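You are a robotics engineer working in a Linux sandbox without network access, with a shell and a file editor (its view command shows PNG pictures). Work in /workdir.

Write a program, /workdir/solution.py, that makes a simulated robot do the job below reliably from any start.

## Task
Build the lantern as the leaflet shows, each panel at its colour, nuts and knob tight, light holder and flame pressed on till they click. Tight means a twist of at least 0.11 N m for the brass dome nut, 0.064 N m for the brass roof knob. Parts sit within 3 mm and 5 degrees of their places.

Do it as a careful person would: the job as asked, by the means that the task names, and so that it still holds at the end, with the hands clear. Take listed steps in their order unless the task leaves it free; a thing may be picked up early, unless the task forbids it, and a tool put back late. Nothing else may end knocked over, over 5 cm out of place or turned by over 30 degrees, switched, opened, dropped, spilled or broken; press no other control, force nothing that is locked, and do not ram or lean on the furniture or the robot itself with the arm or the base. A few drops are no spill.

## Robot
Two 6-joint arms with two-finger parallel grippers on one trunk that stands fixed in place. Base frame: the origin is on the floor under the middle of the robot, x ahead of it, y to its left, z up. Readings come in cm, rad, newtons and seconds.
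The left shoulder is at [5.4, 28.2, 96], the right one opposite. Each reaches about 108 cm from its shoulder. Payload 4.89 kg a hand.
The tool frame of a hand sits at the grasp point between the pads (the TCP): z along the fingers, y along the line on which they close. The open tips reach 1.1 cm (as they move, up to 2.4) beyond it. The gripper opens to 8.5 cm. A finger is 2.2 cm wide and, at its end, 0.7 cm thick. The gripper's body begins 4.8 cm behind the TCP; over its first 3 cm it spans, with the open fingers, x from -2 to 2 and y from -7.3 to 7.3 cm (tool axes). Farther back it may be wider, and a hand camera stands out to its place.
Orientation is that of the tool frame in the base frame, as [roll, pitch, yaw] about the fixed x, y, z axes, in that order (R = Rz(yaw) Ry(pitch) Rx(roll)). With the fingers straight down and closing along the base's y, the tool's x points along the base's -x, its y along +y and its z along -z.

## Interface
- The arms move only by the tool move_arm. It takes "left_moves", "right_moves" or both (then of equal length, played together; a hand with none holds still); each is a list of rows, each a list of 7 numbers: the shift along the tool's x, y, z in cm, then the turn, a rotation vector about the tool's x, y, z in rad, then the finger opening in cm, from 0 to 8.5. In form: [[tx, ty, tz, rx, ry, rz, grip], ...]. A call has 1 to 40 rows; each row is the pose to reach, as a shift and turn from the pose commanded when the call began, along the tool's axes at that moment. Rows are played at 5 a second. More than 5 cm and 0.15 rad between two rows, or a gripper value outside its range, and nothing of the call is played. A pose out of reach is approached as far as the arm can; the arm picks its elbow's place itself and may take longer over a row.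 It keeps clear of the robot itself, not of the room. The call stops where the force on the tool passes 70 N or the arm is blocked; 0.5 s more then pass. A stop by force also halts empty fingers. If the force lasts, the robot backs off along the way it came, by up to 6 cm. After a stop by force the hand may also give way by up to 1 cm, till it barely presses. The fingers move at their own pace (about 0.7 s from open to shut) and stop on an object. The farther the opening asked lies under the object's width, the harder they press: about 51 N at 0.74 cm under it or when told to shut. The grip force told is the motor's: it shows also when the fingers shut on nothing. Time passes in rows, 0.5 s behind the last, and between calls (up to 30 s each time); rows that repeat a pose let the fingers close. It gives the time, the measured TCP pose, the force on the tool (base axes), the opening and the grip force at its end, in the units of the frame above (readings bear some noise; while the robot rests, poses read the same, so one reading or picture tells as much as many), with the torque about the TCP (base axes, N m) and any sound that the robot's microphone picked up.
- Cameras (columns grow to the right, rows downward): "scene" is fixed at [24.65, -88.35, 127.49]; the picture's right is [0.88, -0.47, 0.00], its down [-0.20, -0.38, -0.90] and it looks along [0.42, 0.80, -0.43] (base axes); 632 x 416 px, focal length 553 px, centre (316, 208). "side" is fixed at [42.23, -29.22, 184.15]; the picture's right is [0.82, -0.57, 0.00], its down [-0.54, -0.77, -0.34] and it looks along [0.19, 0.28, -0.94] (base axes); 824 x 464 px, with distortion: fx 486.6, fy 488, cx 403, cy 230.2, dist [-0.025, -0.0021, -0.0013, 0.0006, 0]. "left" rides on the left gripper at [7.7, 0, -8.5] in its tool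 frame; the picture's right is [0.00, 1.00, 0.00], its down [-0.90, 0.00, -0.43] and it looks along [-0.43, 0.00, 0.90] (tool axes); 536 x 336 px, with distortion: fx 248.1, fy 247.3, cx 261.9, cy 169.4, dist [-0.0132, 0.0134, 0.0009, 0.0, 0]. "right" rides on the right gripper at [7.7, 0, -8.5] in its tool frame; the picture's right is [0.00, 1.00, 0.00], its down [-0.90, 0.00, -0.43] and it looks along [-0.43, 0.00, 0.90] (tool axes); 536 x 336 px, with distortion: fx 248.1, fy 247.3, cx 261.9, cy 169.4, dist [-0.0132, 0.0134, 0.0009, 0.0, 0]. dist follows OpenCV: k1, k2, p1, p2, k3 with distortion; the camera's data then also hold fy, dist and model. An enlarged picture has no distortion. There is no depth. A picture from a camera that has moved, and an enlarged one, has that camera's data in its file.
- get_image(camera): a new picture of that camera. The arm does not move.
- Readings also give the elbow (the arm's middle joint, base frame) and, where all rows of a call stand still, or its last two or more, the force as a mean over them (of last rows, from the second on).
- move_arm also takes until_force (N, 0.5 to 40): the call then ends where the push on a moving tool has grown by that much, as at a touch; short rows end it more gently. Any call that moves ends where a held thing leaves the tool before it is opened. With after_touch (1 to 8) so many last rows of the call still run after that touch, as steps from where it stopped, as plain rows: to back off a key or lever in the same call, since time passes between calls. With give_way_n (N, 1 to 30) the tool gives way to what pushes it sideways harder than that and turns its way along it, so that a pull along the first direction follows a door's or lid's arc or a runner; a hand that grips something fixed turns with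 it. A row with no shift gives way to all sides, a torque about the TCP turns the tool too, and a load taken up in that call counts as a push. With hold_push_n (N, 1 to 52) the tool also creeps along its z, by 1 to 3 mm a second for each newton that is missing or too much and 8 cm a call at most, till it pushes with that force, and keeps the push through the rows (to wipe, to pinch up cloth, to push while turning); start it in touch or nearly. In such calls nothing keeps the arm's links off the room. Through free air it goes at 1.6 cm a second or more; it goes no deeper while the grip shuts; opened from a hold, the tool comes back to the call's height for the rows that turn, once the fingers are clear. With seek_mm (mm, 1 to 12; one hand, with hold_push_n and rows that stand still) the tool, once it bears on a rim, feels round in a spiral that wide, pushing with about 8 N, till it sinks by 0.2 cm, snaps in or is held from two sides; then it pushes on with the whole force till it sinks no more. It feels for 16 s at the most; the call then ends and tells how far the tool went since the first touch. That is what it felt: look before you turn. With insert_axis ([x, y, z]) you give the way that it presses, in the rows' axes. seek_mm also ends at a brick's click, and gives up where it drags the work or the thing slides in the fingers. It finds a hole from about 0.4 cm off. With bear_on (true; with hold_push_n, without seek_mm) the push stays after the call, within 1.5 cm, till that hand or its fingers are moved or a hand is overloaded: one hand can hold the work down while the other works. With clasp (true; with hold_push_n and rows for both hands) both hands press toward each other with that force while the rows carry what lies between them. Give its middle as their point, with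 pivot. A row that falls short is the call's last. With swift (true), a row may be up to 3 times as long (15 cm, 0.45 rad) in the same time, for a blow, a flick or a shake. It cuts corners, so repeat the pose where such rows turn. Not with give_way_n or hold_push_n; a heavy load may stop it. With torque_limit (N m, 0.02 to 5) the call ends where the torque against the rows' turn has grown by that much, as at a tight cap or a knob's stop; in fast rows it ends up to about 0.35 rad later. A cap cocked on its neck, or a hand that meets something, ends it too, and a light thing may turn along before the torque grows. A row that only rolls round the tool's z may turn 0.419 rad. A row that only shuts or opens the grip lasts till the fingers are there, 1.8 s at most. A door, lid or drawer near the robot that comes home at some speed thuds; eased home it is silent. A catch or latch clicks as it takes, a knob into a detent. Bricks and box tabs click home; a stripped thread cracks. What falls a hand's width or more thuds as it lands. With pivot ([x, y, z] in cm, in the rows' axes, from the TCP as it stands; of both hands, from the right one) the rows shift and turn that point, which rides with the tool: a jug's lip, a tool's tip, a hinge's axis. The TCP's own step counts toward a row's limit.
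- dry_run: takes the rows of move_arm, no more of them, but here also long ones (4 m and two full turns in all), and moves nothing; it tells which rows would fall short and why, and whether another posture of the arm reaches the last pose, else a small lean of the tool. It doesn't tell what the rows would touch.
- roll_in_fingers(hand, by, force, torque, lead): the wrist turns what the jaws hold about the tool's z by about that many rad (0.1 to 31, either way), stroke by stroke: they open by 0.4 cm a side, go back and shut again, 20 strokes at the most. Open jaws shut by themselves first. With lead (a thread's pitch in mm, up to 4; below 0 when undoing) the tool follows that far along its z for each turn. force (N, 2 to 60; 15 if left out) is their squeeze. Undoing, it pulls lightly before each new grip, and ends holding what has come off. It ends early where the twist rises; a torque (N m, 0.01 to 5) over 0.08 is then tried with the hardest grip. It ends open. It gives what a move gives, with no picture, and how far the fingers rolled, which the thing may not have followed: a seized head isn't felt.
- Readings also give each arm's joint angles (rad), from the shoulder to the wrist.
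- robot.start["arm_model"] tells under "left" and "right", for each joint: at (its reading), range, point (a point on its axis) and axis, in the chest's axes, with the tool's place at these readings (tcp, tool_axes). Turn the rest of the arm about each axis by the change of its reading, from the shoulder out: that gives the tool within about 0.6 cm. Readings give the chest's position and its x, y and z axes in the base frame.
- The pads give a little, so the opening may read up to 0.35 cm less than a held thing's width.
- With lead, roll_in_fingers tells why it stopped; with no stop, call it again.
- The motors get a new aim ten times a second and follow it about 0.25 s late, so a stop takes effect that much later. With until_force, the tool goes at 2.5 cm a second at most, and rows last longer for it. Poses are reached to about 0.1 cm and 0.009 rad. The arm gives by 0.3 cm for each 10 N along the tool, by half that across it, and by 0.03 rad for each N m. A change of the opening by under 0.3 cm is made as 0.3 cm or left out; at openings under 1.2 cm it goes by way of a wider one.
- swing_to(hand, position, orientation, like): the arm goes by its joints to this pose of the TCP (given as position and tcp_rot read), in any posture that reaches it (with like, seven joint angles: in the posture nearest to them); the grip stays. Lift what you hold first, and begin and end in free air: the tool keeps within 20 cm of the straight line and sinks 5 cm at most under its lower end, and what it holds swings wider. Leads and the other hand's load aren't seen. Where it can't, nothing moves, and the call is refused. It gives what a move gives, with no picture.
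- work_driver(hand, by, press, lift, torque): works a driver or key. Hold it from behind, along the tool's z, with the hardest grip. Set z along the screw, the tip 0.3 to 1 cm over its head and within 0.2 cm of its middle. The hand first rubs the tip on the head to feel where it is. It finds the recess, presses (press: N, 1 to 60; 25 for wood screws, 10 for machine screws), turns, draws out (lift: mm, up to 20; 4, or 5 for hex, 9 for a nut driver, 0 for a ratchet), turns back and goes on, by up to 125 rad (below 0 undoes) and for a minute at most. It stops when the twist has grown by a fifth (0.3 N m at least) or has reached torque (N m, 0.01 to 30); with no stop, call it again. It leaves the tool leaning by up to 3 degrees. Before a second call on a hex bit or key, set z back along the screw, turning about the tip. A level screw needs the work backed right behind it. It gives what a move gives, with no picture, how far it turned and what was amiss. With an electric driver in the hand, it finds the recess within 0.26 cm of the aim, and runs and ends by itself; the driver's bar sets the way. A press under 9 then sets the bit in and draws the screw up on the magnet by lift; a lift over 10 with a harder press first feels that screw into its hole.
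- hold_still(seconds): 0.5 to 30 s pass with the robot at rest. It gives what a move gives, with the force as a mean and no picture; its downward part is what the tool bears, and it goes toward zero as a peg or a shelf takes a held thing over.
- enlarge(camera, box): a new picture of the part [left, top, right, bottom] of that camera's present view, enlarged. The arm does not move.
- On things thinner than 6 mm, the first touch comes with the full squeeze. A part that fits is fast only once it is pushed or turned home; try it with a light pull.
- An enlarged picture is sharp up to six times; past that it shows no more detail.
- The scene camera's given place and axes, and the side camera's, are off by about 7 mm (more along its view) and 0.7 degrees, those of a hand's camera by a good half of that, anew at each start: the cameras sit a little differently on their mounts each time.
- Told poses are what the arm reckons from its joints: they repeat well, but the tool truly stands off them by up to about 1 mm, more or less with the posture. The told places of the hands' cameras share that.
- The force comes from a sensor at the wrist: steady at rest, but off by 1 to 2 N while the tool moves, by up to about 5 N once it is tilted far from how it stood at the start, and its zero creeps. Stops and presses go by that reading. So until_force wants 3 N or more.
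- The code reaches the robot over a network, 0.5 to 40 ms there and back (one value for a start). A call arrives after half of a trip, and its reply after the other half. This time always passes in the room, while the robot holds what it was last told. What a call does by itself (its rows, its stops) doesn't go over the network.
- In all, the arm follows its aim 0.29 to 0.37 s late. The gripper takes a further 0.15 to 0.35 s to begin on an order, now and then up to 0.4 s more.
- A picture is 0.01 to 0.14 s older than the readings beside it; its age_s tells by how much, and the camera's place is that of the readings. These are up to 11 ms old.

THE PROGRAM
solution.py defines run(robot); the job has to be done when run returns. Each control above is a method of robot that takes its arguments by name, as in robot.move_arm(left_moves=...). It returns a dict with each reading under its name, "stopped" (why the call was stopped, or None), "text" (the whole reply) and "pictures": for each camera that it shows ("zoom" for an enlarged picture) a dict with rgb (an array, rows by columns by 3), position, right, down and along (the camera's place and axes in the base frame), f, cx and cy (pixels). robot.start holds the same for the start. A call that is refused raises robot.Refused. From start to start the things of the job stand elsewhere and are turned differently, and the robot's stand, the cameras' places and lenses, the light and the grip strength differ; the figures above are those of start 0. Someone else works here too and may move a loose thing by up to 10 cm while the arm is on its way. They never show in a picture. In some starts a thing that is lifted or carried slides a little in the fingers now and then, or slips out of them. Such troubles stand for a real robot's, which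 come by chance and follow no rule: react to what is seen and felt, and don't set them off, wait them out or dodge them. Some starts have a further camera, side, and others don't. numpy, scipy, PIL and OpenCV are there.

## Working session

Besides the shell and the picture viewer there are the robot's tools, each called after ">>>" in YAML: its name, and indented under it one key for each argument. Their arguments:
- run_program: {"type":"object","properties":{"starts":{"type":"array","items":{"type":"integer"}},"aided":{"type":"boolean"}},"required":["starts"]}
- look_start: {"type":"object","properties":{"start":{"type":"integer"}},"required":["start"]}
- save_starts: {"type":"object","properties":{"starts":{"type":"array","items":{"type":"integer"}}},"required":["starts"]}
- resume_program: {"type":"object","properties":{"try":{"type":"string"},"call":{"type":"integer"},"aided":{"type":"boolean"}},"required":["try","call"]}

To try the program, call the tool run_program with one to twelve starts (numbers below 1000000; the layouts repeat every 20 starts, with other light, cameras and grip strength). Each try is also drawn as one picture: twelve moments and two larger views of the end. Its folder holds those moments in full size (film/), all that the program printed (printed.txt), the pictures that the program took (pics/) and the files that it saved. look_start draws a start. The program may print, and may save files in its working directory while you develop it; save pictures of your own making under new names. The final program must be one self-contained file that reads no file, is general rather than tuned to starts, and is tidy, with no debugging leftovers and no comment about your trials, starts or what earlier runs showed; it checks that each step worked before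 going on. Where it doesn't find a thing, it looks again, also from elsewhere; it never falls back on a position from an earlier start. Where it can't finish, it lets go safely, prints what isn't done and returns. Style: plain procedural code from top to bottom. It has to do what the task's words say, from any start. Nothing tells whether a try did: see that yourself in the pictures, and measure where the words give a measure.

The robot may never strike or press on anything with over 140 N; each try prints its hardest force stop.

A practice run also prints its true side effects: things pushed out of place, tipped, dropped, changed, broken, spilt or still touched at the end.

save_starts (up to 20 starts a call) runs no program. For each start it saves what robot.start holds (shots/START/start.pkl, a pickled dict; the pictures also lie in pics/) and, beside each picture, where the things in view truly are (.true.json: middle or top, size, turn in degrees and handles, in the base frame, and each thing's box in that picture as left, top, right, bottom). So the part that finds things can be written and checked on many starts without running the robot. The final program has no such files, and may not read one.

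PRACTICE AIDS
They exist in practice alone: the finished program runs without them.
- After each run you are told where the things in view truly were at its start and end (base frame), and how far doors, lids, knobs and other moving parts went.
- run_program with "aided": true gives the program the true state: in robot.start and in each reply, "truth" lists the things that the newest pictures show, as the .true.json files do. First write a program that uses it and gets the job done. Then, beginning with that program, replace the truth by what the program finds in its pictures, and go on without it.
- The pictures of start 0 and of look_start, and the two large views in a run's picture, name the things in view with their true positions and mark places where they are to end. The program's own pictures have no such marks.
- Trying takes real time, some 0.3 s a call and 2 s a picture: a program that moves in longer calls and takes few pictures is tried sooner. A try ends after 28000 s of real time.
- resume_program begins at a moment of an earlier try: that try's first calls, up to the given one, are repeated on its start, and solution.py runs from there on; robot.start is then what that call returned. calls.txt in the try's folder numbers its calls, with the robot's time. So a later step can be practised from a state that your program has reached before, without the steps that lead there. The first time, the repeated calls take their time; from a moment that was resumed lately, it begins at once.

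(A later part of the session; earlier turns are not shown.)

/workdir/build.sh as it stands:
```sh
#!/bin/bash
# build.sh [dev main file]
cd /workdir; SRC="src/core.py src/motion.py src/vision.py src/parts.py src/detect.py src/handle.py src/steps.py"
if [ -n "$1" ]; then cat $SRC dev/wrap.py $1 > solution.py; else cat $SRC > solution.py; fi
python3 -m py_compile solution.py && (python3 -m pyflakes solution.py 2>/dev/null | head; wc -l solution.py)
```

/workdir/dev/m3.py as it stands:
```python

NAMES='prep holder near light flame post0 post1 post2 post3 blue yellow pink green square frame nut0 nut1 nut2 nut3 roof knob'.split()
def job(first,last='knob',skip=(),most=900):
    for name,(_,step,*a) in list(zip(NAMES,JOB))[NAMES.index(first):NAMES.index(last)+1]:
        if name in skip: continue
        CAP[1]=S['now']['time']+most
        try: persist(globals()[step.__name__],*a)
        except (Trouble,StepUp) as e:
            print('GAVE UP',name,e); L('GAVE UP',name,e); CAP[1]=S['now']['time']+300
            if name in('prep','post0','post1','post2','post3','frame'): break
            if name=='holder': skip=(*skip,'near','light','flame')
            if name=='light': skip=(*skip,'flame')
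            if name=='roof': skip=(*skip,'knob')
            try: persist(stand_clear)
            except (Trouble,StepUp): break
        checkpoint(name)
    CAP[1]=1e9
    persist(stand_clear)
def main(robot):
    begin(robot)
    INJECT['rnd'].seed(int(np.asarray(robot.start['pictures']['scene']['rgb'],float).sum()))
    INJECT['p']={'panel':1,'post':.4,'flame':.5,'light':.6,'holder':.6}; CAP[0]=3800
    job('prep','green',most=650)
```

```bash
cd /workdir && cat dev/wrap.py && ./build.sh dev/m3.py && python3 smoke.py 0.01 4 | grep -v "not run"
```

```text
# ==== dev instrumentation
import pickle, traceback, time, re, base64, zlib
import sys
LAST=[]; LOG=[]; CALLS=[0]; KEEP=[]
np.set_printoptions(suppress=True,linewidth=220,precision=2)
def L(*a): LOG.append('%4d %6.1f '%(CALLS[0],S.get('now',{}).get('time',0))+' '.join(str(x) for x in a))
class TimeUp(BaseException): pass
CAP=[4200,1e9]
class StepUp(BaseException): pass
class Spy:
    def __init__(s,r): s.r=r; s.start=r.start; s.Refused=r.Refused; s.truth={}
    def __getattr__(s,n):
        f=getattr(s.r,n)
        def g(**k):
            if S['now']['time']>CAP[0]: raise TimeUp()
            if S['now']['time']>CAP[1]: CAP[1]=1e9; raise StepUp('step time')
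            CALLS[0]+=1; rep=f(**k)
            if 'truth' in rep: s.last=rep['truth']
            if n not in('enlarge',):
                opt={a:b for a,b in k.items() if not a.endswith('_moves')}
                h='left' if 'left_moves' in k or k.get('hand')=='left' else 'right'
                if 'time' in rep: S['now']=rep
                extra=[l for l in rep['text'].split('\n') if not re.match(r'(left|right)(_| joints allow)|time|chest|camera|picture',l) and l.strip()]
                if opt or extra or rep.get('stopped'):
                    L('  ',n[:4],h[0],opt,np.array(rep.get(h+'_position',0)),'F',np.array(rep.get(h+'_force',0)).round(1),'w',rep.get(h+'_gripper_width'),'|',re.sub(r' \(\w+ hand\): the force on the tool changed.*?tool got',' TOUCH',' '.join(extra))[:400])
            return rep
        return g
def _overlay(view,model,T):
    im=np.ascontiguousarray(view['rgb'].clip(0,255).astype('u1'))
    hands=[apply(inv(T),c) for c in view.get('fingers',[])]
    for name,pieces,covers in model:
        P,N=outline(view,pieces,covers+hands,T,7)
        for u in to_pixels(view,apply(T,P)): cv2.circle(im,(int(round(u[0]*16)),int(round(u[1]*16))),12,(0,255,255),-1,cv2.LINE_AA,4)
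    return im
_fit=fit; NF=[0]
def fit(model,place,spread,views,*a,**k):
    x,share=_fit(model,place,spread,views,*a,**k); NF[0]+=1
    kind=next((n for n,m in MODELS.items() if m[0][1] is model[0][1]),'x')
    LAST[:]=['#%d %s n%d sh %.2f'%(NF[0],kind,len(views),share)]
    if sys._getframe(1).f_code.co_name=='refit': return x,share
    if sys._getframe(1).f_code.co_name not in('measure',): L('  fit',LAST[0],np.round(x,2).tolist())
    cv2.imwrite('f%03d_%s.jpg'%(NF[0],kind),np.hstack([_overlay(v,model,place(x,v))[:330] for v in views[-3:]])[:,:,::-1])
    return x,share
def _pose(T): return '%s yaw %.1f tilt %.1f'%(T[:3,3],np.degrees(bearing(T[:3,0])),np.degrees(np.arccos(np.clip(T[2,2],-1,1))))
def _near(kind,T):
    l=[t for t in getattr(S['robot'],'last',[]) if isinstance(t,dict) and {'light':'tea light'}.get(kind,kind) in t['name']] if 'last' in S['robot'].__dict__ else []
    if not l: return ''
    m=middle(kind,T); t=min(l,key=lambda t:norm(vec(*t['centre'])-m))
    return 'TRUE %s z%s y%s t%s'%(t['centre'][:2],t['foot_top_z'][0],t['yaw'],t.get('tilt',''))
_measure=measure
def measure(kind,*a,**k):
    share,T=_measure(kind,*a,**k); L('  meas',LAST[0],_pose(T),_near(kind,T)); return share,T
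_agree=agreement
def agreement(*a):
    r=_agree(*a); LOG[-1]+=' ag %.2f'%r; return r
_detect=detect
def detect(view,kind,*a,**k):
    r=_detect(view,kind,*a,**k)
    if r and sys._getframe(2).f_code.co_name!='survey': L('  detect',kind,'z%.1f'%a[1][2],' '.join('%.2f(%.0f,%.0f)%s'%(s,*middle(kind,T)[:2],'t%d'%np.degrees(np.arccos(np.clip(T[2,2],-1,1))) if T[2,2]<.99 else '') for s,T in r[:5]))
    return r
def _traced(n):
    f=globals()[n]
    def g(*a,**k):
        L(n,*[x for x in a if isinstance(x,(str,int))])
        try: r=f(*a,**k)
        except Trouble as e: L('!!',n,e); raise
        if isinstance(r,np.ndarray) and r.shape==(4,4): L('  ->',n,_pose(r))
        elif isinstance(r,(bool,np.bool_,float)): L('  ->',n,round(float(r),2))
        return r
    globals()[n]=g
for _n in list(globals()):
    if _n.startswith('put_') or _n in('calibrate','take','set_down','square_posts','press','free_place','find_lantern','hand_over','draw_near','hover','enter','seat','screw_on','locate','is_there','seems_unmoved','back_off','get_bearings','straddle','bring','nudge'): _traced(_n)
_check=check_hold
def check_hold(hand,*a):
    kind,H=S['held',hand]; n=NF[0]; keep={}
    global look
    l0=look
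    def l1(*a,**k): keep['v']=l0(*a,**k); return keep['v']
    look=l1
    try: return _check(hand,*a)
    except Trouble as e: L('!! check_hold',e); raise
    finally:
        look=l0
        if S['held',hand] and 'v' in keep:
            N=S['held',hand][1]; v=keep['v']; T=inv(eye(v))@v['tool']@N
            sh=_fit(MODELS[kind],lambda x,view:T,[1e-4],[v],(.05,))[1]
            L('  hold #%d'%NF[0],hand[0],kind,'fits',NF[0]-n,'sh %.2f'%sh,'d',apply(N@inv(H),(0,0,1.2))-(0,0,1.2),'rot',rotvec((N@inv(H))[:3,:3]))
            cv2.imwrite('f%03d_hold.jpg'%NF[0],_overlay(v,MODELS[kind],T)[:,:,::-1])
_choose=choose_grip
def choose_grip(kind,*a):
    r=_choose(kind,*a)
    if r is None: L('  grip none'); return r
    G=r[2]; L('  grip',r[0],G[:3,3],'z',G[:3,2],'x',G[:3,0],'w',r[3],r[4]); return r
_meeting=meeting
def meeting(*a):
    r=_meeting(*a); G=r[0]@r[1]; L('  meeting',G[:3,3],'takes',G[:3,2],'gives',(r[0]@inv(S['held',a[0]][1]))[:3,2],'tips',apply(r[1],(0,0,2.36)),'views',len(r[2])); return r
_examine=examine
def examine(kind,*a):
    r=_examine(kind,*a); L('  examined',kind,'q %.2f'%r[0],_pose(r[1])); return r
_play=play; RES=[]
def play(hand,poses,**o):
    a=S['aim',hand]; r=_play(hand,poses,**o); n=tcp(hand)
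    RES.append('%4d %s n%-2d move %s err mm %s rot mrad %s F %s w %.2f %.0fN %s'%(CALLS[0],hand[0],len(poses),poses[-1][:3,3]-a[:3,3],10*(n[:3,3]-poses[-1][:3,3]),(1000*rotvec(n[:3,:3]@poses[-1][:3,:3].T)).round(),force(hand).round(1),opening(hand),S['now'][hand+'_gripper_force'],o or ''))
    return r
import random
INJECT={'p':{},'due':{},'rnd':random.Random(0),'n':{}}
_close=close_on
def close_on(hand,kind,*a):
    _close(hand,kind,*a); r=INJECT['rnd']; k='panel' if kind in SIDES else kind
    INJECT['due'][hand]=None
    if r.random()<INJECT['p'].get(k,0) and S['attempt']==0:
        INJECT['due'][hand]=r.uniform(.8,3.) if r.random()<.3 else r.uniform(3,75); L('  will drop',kind,'after %.0f'%INJECT['due'][hand])
_move=Spy.__getattr__
def _getattr(s,n):
    g=_move(s,n)
    if n!='move_arm': return g
    def m(**k):
        h='left' if 'left_moves' in k else 'right'; rows=k[h+'_moves']; due=INJECT['due'].get(h)
        if due is None or not S['held',h] or rows[-1][6]>opening(h)+.2: return g(**k)
        way=np.cumsum(np.linalg.norm(np.diff(np.r_[np.zeros((1,3)),np.array(rows)[:,:3]],axis=0),axis=1))
        if way[-1]<due or S['width',h]>8 or sys._getframe(2).f_code.co_name=='x':
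            INJECT['due'][h]=max(.1,due-way[-1]); return g(**k)
        i=int(np.argmax(way>=due)); INJECT['due'][h]=None
        rep=g(**{**k,h+'_moves':rows[:i+1]})
        if rep['stopped']: return rep
        g(**{h+'_moves':[[0.]*6+[float(min(8.5,opening(h)+1.0))]]*5}); rep=dict(g(**{h+'_moves':[[0.]*6+[rows[-1][6]]]*3}))
        L('  !! INJECTED drop of',S['held',h][0],'at',np.array(rep[h+'_position'])); rep['stopped']='(%s hand): the held thing left the tool'%h; return rep
    return m
Spy.__getattr__=_getattr
def checkpoint(name):
    L('CHECKPOINT',name)
    pickle.dump({k:v for k,v in S.items() if k not in('robot','now')}|{'calls':CALLS[0]},open('ck_%s.pkl'%name,'wb'))
def restore(robot,blob):
    S.clear(); S.update(pickle.loads(zlib.decompress(base64.b64decode(blob)))); CALLS[0]=S.pop('calls'); S['robot']=robot; S['now']=robot.start
def run(robot):
    t0=time.time()
    try: main(Spy(robot))
    except TimeUp: L('!! TIME UP'); print('TIME UP')
    except Exception as e:
        L(traceback.format_exc()); print('FAILED',traceback.format_exc()[-200:])
    print('calls',CALLS[0],'cpu %.0f'%time.process_time(),'real %.0f'%(time.time()-t0))
    open('res.txt','w').write('\n'.join(RES)+'\n')
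    open('log.txt','w').write('\n'.join(LOG)+'\n')
2010 solution.py
GAVE UP light the light slipped out of the fingers
GAVE UP blue the blue is not to be found
calls 1472 cpu 310 real 314
calls 1190 cpu 322 real 12
calls 1400 cpu 338 real 16
calls 1083 cpu 349 real 11
```

```bash
cd /workdir && cat src/core.py src/motion.py src/parts.py
```

```text
"""Builds the printed lantern. Lengths are in cm, angles in rad, poses are 4 x 4 matrices in the base frame."""
import cv2
import numpy as np
from scipy.spatial.transform import Rotation

QUARTER = np.pi / 2
UP = np.array([0.0, 0.0, 1.0])
S = {}                                  # the robot, its latest readings and what has been found so far


class Trouble(Exception):
    """A step went wrong; it may be tried again."""


# ---------------------------------------------------------------- geometry

def vec(*a):
    return np.array(a, float)


def norm(v):
    return float(np.linalg.norm(v))


def unit(v):
    return np.asarray(v, float) / norm(v)


def wrap(a, period=2 * np.pi):
    return (a + period / 2) % period - period / 2


def rot(v):
    return cv2.Rodrigues(np.array(v, float))[0]


def rotvec(R):
    return Rotation.from_matrix(R).as_rotvec()


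def rz(a):
    return rot([0, 0, a])


def frame(p=(0, 0, 0), R=np.eye(3)):
    T = np.eye(4)
    T[:3, :3], T[:3, 3] = R, p
    return T


def inv(T):
    return frame(-T[:3, :3].T @ T[:3, 3], T[:3, :3].T)


def apply(T, p):
    return np.asarray(p, float) @ T[:3, :3].T + T[:3, 3]


def bearing(v):
    return float(np.arctan2(v[1], v[0]))


def level(a):
    return vec(np.cos(a), np.sin(a), 0)


def flatten(T):
    return frame(T[:3, 3], rz(bearing(T[:3, 0])))


def raised(T, dz):
    return frame(T[:3, 3] + dz * UP, T[:3, :3])


def at_height(T, z):
    return raised(T, z - T[2, 3])


def shifted(T, x):
    """T moved by x[:3] and turned by x[3:6] about its own origin, in the axes that T is given in."""
    return frame(T[:3, 3] + x[:3], rot(x[3:6]) @ T[:3, :3])


def down(p, yaw=0.0, lean=0.0):
    """Tool pose with the fingers down and the camera facing along yaw; lean tips the fingers that way."""
    return frame(p, rz(yaw) @ np.diag([-1.0, 1.0, -1.0]) @ rot([0, -lean, 0]))


def box(x, y, z):
    """Corners of a box; each side is a range or a half-width."""
    sides = [s if np.ndim(s) else (-s, s) for s in (x, y, z)]
    return np.array([[a, b, c] for a in sides[0] for b in sides[1] for c in sides[2]], float)


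def lathe(profile, at=(0, 0), sides=32):
    """Vertices of a round body from its (radius, height) pairs."""
    a = np.arange(sides) * 2 * np.pi / sides
    return np.concatenate([np.c_[at[0] + r * np.cos(a), at[1] + r * np.sin(a), np.full(sides, z)] for r, z in profile])


# ---------------------------------------------------------------- the arms

OTHER = {'left': 'right', 'right': 'left'}
ARM_SPAN, WRIST_SIDE, WRIST_OFFSET, HAND_LENGTH, ROLL_LIMIT = 81.7, 13.4, 10.0, 24.2, 2.97


def note(reply):
    S['now'] = reply
    S['clicked'] = S['clicked'] or 'snap' in reply['text']
    return reply


def tcp(hand):
    now = S['now']
    return frame(now[hand + '_position'], Rotation.from_euler('xyz', now[hand + '_tcp_rot']).as_matrix())


def opening(hand):
    return S['now'][hand + '_gripper_width']


def force(hand):
    return vec(*S['now'][hand + '_force'])


def tip_reach(width):
    """How far the fingertips stand beyond the TCP at this opening."""
    return float(np.interp(width, (0, 1.5, 3, 4, 5, 6, 7, 8.5), (2.36, 2.40, 2.31, 2.22, 2.08, 1.87, 1.6, 1.06)))


def finger_shapes(width):
    """Convex pieces, in tool axes, that cover both fingers."""
    tip, y = tip_reach(width), width / 2
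    pad = box(1.15, (y, y + 0.9), (tip - 3.9, tip + 0.05))
    link = np.r_[box(1.8, (y, y + 3.0), (tip - 4.5, tip - 3.6)), box(1.9, (0.5, 7.0), (-8, -7))]
    return [piece * (1, side, 1) for piece in (pad, link) for side in (1, -1)]


def posture(hand, T):
    """For a tool pose: the reach that the arm has left, its heading, the wrist's roll, and where its lowest joints are."""
    side = 1 if hand == 'right' else -1
    wrist = T[:3, 3] - HAND_LENGTH * T[:3, 2] - S['shoulder', hand]
    heading = bearing(wrist) - side * np.arcsin(min(1.0, WRIST_SIDE / norm(wrist[:2])))
    across = level(heading + QUARTER)
    axis = np.cross(T[:3, 2], across)
    joint = wrist - WRIST_OFFSET * unit(axis)
    slack = ARM_SPAN - np.hypot(joint @ level(heading), joint[2]) if norm(axis) > 0.35 else -10.0
    roll = np.arctan2(-axis @ T[:3, 1], -axis @ T[:3, 0])
    return slack, heading, roll, S['shoulder', hand] + [joint, joint - side * WRIST_SIDE * across]


def reachable(hand, *poses, spare=0.3):
    return all(slack > spare and abs(roll) < ROLL_LIMIT for slack, _, roll, _ in (posture(hand, T) for T in poses))


def swing_and_yaw(T):
    axis = np.cross(-UP, T[:3, 2])
    swing = axis * np.arctan2(norm(axis), -T[2, 2]) / max(norm(axis), 1e-9)
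    return swing, bearing(-rot(-swing) @ T[:3, 0])


def between(hand, A, B, step, turn):
    """Poses along the straight way from A to B; the wrist rolls the way round that its joint allows."""
    (swing_a, yaw_a), (swing_b, yaw_b) = swing_and_yaw(A), swing_and_yaw(B)
    allowed = sum(posture(hand, B)[1:3]) - sum(posture(hand, A)[1:3])
    spin = allowed + wrap(yaw_b - yaw_a - allowed)
    n = int(np.ceil(max(1.0, norm(B[:3, 3] - A[:3, 3]) / step, (abs(spin) + norm(swing_b - swing_a)) / turn)))
    return [frame(A[:3, 3] + t * (B[:3, 3] - A[:3, 3]),
                  rot(swing_a + t * (swing_b - swing_a)) @ down((0, 0, 0), yaw_a + t * spin)[:3, :3])
            for t in np.arange(1, n + 1) / n]


def play(hand, poses, **options):
    """One move_arm call through these poses. Keeps track of the pose that is commanded afterwards."""
    start = S['aim', hand]
    steps = [inv(start) @ T for T in poses]
    rows = [[float(x) for x in (*D[:3, 3], *rotvec(D[:3, :3]), S['grip', hand])] for D in steps]
    reply = note(S['robot'].move_arm(**{hand + '_moves': rows}, **options))
    now, aim = tcp(hand), poses[-1]
    way = aim[:3, 3] - start[:3, 3]
    if reply['stopped'] and norm(way) > 1e-3:
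        aim = frame(start[:3, 3] + unit(way) * ((now[:3, 3] - start[:3, 3]) @ unit(way)), aim[:3, :3])
    if norm(now[:3, 3] - aim[:3, 3]) > (0.15 if norm(force(hand)) < 2.5 and not options else 0.6):
        aim = frame(now[:3, 3], aim[:3, :3])
    S['aim', hand] = now if norm(rotvec(now[:3, :3].T @ aim[:3, :3])) > 0.04 else aim
    if 'left the tool' in (reply['stopped'] or ''):
        S['aim', hand] = now
        loser = OTHER[hand] if OTHER[hand] + ' hand' in reply['stopped'] else hand
        if S['held', loser]:
            raise Trouble('the %s slipped out of the fingers' % part_with(loser))
        return play(hand, poses[int(np.argmin([norm((T - now)[:3, 3]) for T in poses])):], **options)     # it was only touched
    return reply


def part_with(hand):
    """Notes that the load has left the hand, and where. Returns its name."""
    kind, H = S['held', hand]
    S['held', hand], S['last'] = None, tcp(hand) @ H
    return kind


def go(hand, *targets, grip=None, step=4.0):
    """Moves through free air, by straight lines, from target to target."""
    if grip is not None:
        S['grip', hand] = grip
    poses = [S['aim', hand]]
    for T in targets:
        poses += between(hand, poses[-1], T, min(step, 2.5) if S['held', hand] else step, 0.14) + [T]
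    poses = poses[1:]
    while poses:
        turned = [norm(rotvec(S['aim', hand][:3, :3].T @ T[:3, :3])) > 2.9 for T in poses[:40]]
        n = turned.index(True) if any(turned) else len(turned)
        reply = play(hand, poses[:n])
        if reply['stopped']:
            raise Trouble('the %s hand was stopped on its way: %s' % (hand, reply['stopped']))
        poses = poses[n:]
    if norm(tcp(hand)[:3, 3] - targets[-1][:3, 3]) > 0.5:
        play(hand, between(hand, S['aim', hand], targets[-1], 2.0, 0.14)[:39] + [targets[-1]])
    if norm(tcp(hand)[:3, 3] - targets[-1][:3, 3]) > 1.5:
        raise Trouble('the %s hand did not get where it was sent' % hand)


def begin(robot):
    S.clear()
    S.update(robot=robot, built=[], done=[], things={}, around=[], last=None, failed=[], attempt=0, clicked=False)
    start = note(robot.start)
    for hand in OTHER:
        S['aim', hand], S['grip', hand], S['held', hand] = tcp(hand), 8.5, None
        S['shoulder', hand] = vec(*start['chest position']) + start['arm_model'][hand]['point'][0]
        S['lens', hand] = as_view(hand, start['pictures'][hand])
        S['mount', hand] = inv(tcp(hand)) @ S['lens', hand]['told']
        S['fix', hand] = np.eye(4)


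# ---------------------------------------------------------------- the parts
# A model is a list of (surface, convex pieces, pieces that hide them); z runs up from the part's foot.

TABLE, TRAY = 74.0, 74.6                                    # about where things stand
GROUND = (TABLE + TRAY) / 2
BASE_FLOOR, ROD_TOP, POST_HEIGHT, PANEL_HEIGHT, STRIP_HEIGHT = 1.8, 15.7, 12.0, 11.9, 0.9
POST_TOP = BASE_FLOOR + POST_HEIGHT
FRAME_TOP = POST_TOP + 1.0
ROOF_FOOT = FRAME_TOP - 0.74
CORNERS = [vec(5, 5, 0), vec(5, -5, 0), vec(-5, 5, 0), vec(-5, -5, 0)]
SIDES = {'blue': 0.0, 'pink': QUARTER, 'yellow': np.pi, 'green': -QUARTER}      # where each colour's tab faces
RODS = [lathe([(0.3, BASE_FLOOR), (0.3, ROD_TOP)], c, 8) for c in CORNERS]


def turned(piece, a):
    return piece @ rz(a).T


RIM = [turned(box((6.2, 7.0), 7.0, (0.4, 2.25)), a) for a in SIDES.values()]


def standing(turns=1, span=2 * np.pi):
    return [frame(R=rz(a)) for a in np.arange(turns) * span / turns]


def part_models():
    tab = np.r_[box((6.22, 7.03), 2.0, (2.25, 2.25)), box((7.03, 7.03), 2.0, (1.5, 1.5))]
    top = (POST_HEIGHT, POST_HEIGHT)
    notches = [box((0.5, 1.3), 0.3, top), box(0.3, (-1.3, -0.5), top)]
    models = {
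        'base': [('wood', [box(7, 7, (0.4, 2.22))], RODS)] + [(c, [turned(tab, a)], RODS) for c, a in SIDES.items()],
        'holder': [('brass', [lathe([(2.26, 1.3)])], []), ('hole', [lathe([(0.47, 0.3)], sides=16)], [])],
        'light': [('white', [lathe([(1.9, 0), (1.9, 2.3), (1.82, 2.38)])], [])],
        'flame': [('orange', [lathe([(0.62, 0), (0.62, 0.85), (0.65, 1.25), (0.4, 2.0), (0.05, 2.6)], sides=16)], [])],
        'rod': [('steel', [lathe([(0.26, -1.2), (0.26, -0.06), (0.205, 0)], sides=24)], [lathe([(0.4, -1.5), (0.4, -1.0)], sides=8)])],
        'post': [('wood', [box(1.1, 1.1, (0, POST_HEIGHT))], notches),
                 ('hole', [lathe([(0.32, POST_HEIGHT)], sides=16), box((0.59, 1.1), 0.21, top),
                           box(0.21, (-1.1, -0.59), top)], [box((1, 1.3), 0.4, top), box(0.4, (-1.3, -1), top)])],
        'top': [('wood', [box(7, 7, (0, 1))], [])],
        'frame': [('wood', [turned(box((3.19, 7), (-7, 3.19), (0, 1)), a) for a in SIDES.values()], []),
                  ('hole', [lathe([(0.35, 1)], c, 16) for c in CORNERS], [])],
        'nut': [('brass', [lathe([(0.876, 0), (0.876, 1.15), (0.75, 1.52), (0.4, 1.72), (0.05, 1.8)], sides=24)], [])],
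        'roof': [('black', [np.r_[box(3.69, 3.69, (0.74, 0.98)), box(1.18, 1.18, (2.75, 2.75))],
                            box(1.18, 1.18, (2.75, 3.96))], [])],
        'knob': [('brass', [lathe([(0.76, 0), (0.76, 1.06)], sides=24),
                            lathe([(0.7, 1.15), (1.1, 1.5), (1.1, 2.4), (0.9, 2.7), (0.55, 2.85)], sides=24)], [])]}
    models.update({colour: [(colour, [box(0.15, 4.3, (STRIP_HEIGHT, PANEL_HEIGHT))], [])] for colour in SIDES})
    return models


MODELS = part_models()
UNSEEN = {'holder': [lathe([(2.25, 0), (2.25, 1.38)])], 'roof': [box(3.1, 3.1, (0, 0.74)), lathe([(0.28, 3.96), (0.28, 4.85)], sides=8)],
          'light': [lathe([(0.25, 2.38), (0.25, 3.05)], sides=8)],
          **dict.fromkeys(SIDES, [box(0.15, 4.3, (0, STRIP_HEIGHT))])}      # pieces whose outline is of no use


def pieces_of(kind):
    return [piece for _, pieces, _ in MODELS[kind] for piece in pieces] + UNSEEN.get(kind, [])


def corners_of(kind):
    return np.concatenate(pieces_of(kind))


def middle(kind, T):
    points = corners_of(kind)
    return apply(T, (points.min(0) + points.max(0)) / 2)


def size_of(kind):
    return norm(np.ptp(corners_of(kind), axis=0)) / 2


def lowest(kind, T):
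    return apply(T, corners_of(kind))[:, 2].min()


def turned_over(kind, T):
    """The pose, end for end, in which the part shows about the same outline as at T."""
    z = np.concatenate(MODELS[kind][0][1])[:, 2]
    return T @ frame((z.min() + z.max()) * UP, np.diag([1.0, -1.0, -1.0]))


def lying(kind, tilts=(0.0,), turns=16, span=2 * np.pi, spin=0.0):
    """Poses of a part on its side, its head raised by each of the tilts."""
    tipped = [rot([0, QUARTER - tilt, 0]) @ rot([spin, 0, 0]) for tilt in tilts]
    return [T @ frame(-(corners_of(kind) @ R.T)[:, 2].min() * UP, R) for R in tipped for T in standing(turns, span)]


# How parts are laid out, how else they may lie after a fall, and how they may lean on something.
STANDING = {'base': standing(36), 'top': standing(12, QUARTER), 'frame': standing(12, QUARTER), 'post': standing(6, QUARTER),
            'roof': standing(9, QUARTER), **{kind: standing() for kind in ('holder', 'light', 'flame', 'nut', 'knob')},
            **{colour: [frame(R=rz(QUARTER)) @ T for T in standing(24, np.pi)] for colour in SIDES}}
LYING = {'flame': lying('flame', [-0.1]), 'nut': lying('nut', turns=12), 'knob': lying('knob', [0.19])}
FALLEN = {'light': lying('light', (0, -1.22), 12), 'post': lying('post', [0], 20, np.pi), 'roof': lying('roof', [-0.75], 24),
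          'knob': lying('knob', [-QUARTER], 1), **{colour: lying(colour, [0], 20, np.pi) for colour in SIDES}}
PROPPED = {'post': lying('post', (0.25, 0.5, 0.8, 1.1, 1.35), 32),
           **{colour: [T for spin in (0, QUARTER) for T in lying(colour, (0.3, 0.6, 0.9, 1.25), 30, spin=spin)] for colour in SIDES}}
GRAIN = {'base': 0.35, 'top': 0.3, 'frame': 0.25, 'roof': 0.3, 'holder': 0.2, 'light': 0.2, 'post': 0.2, 'nut': 0.12,
         'knob': 0.12, 'flame': 0.12, **dict.fromkeys(SIDES, 0.3)}      # the detail at which each part is searched for
```

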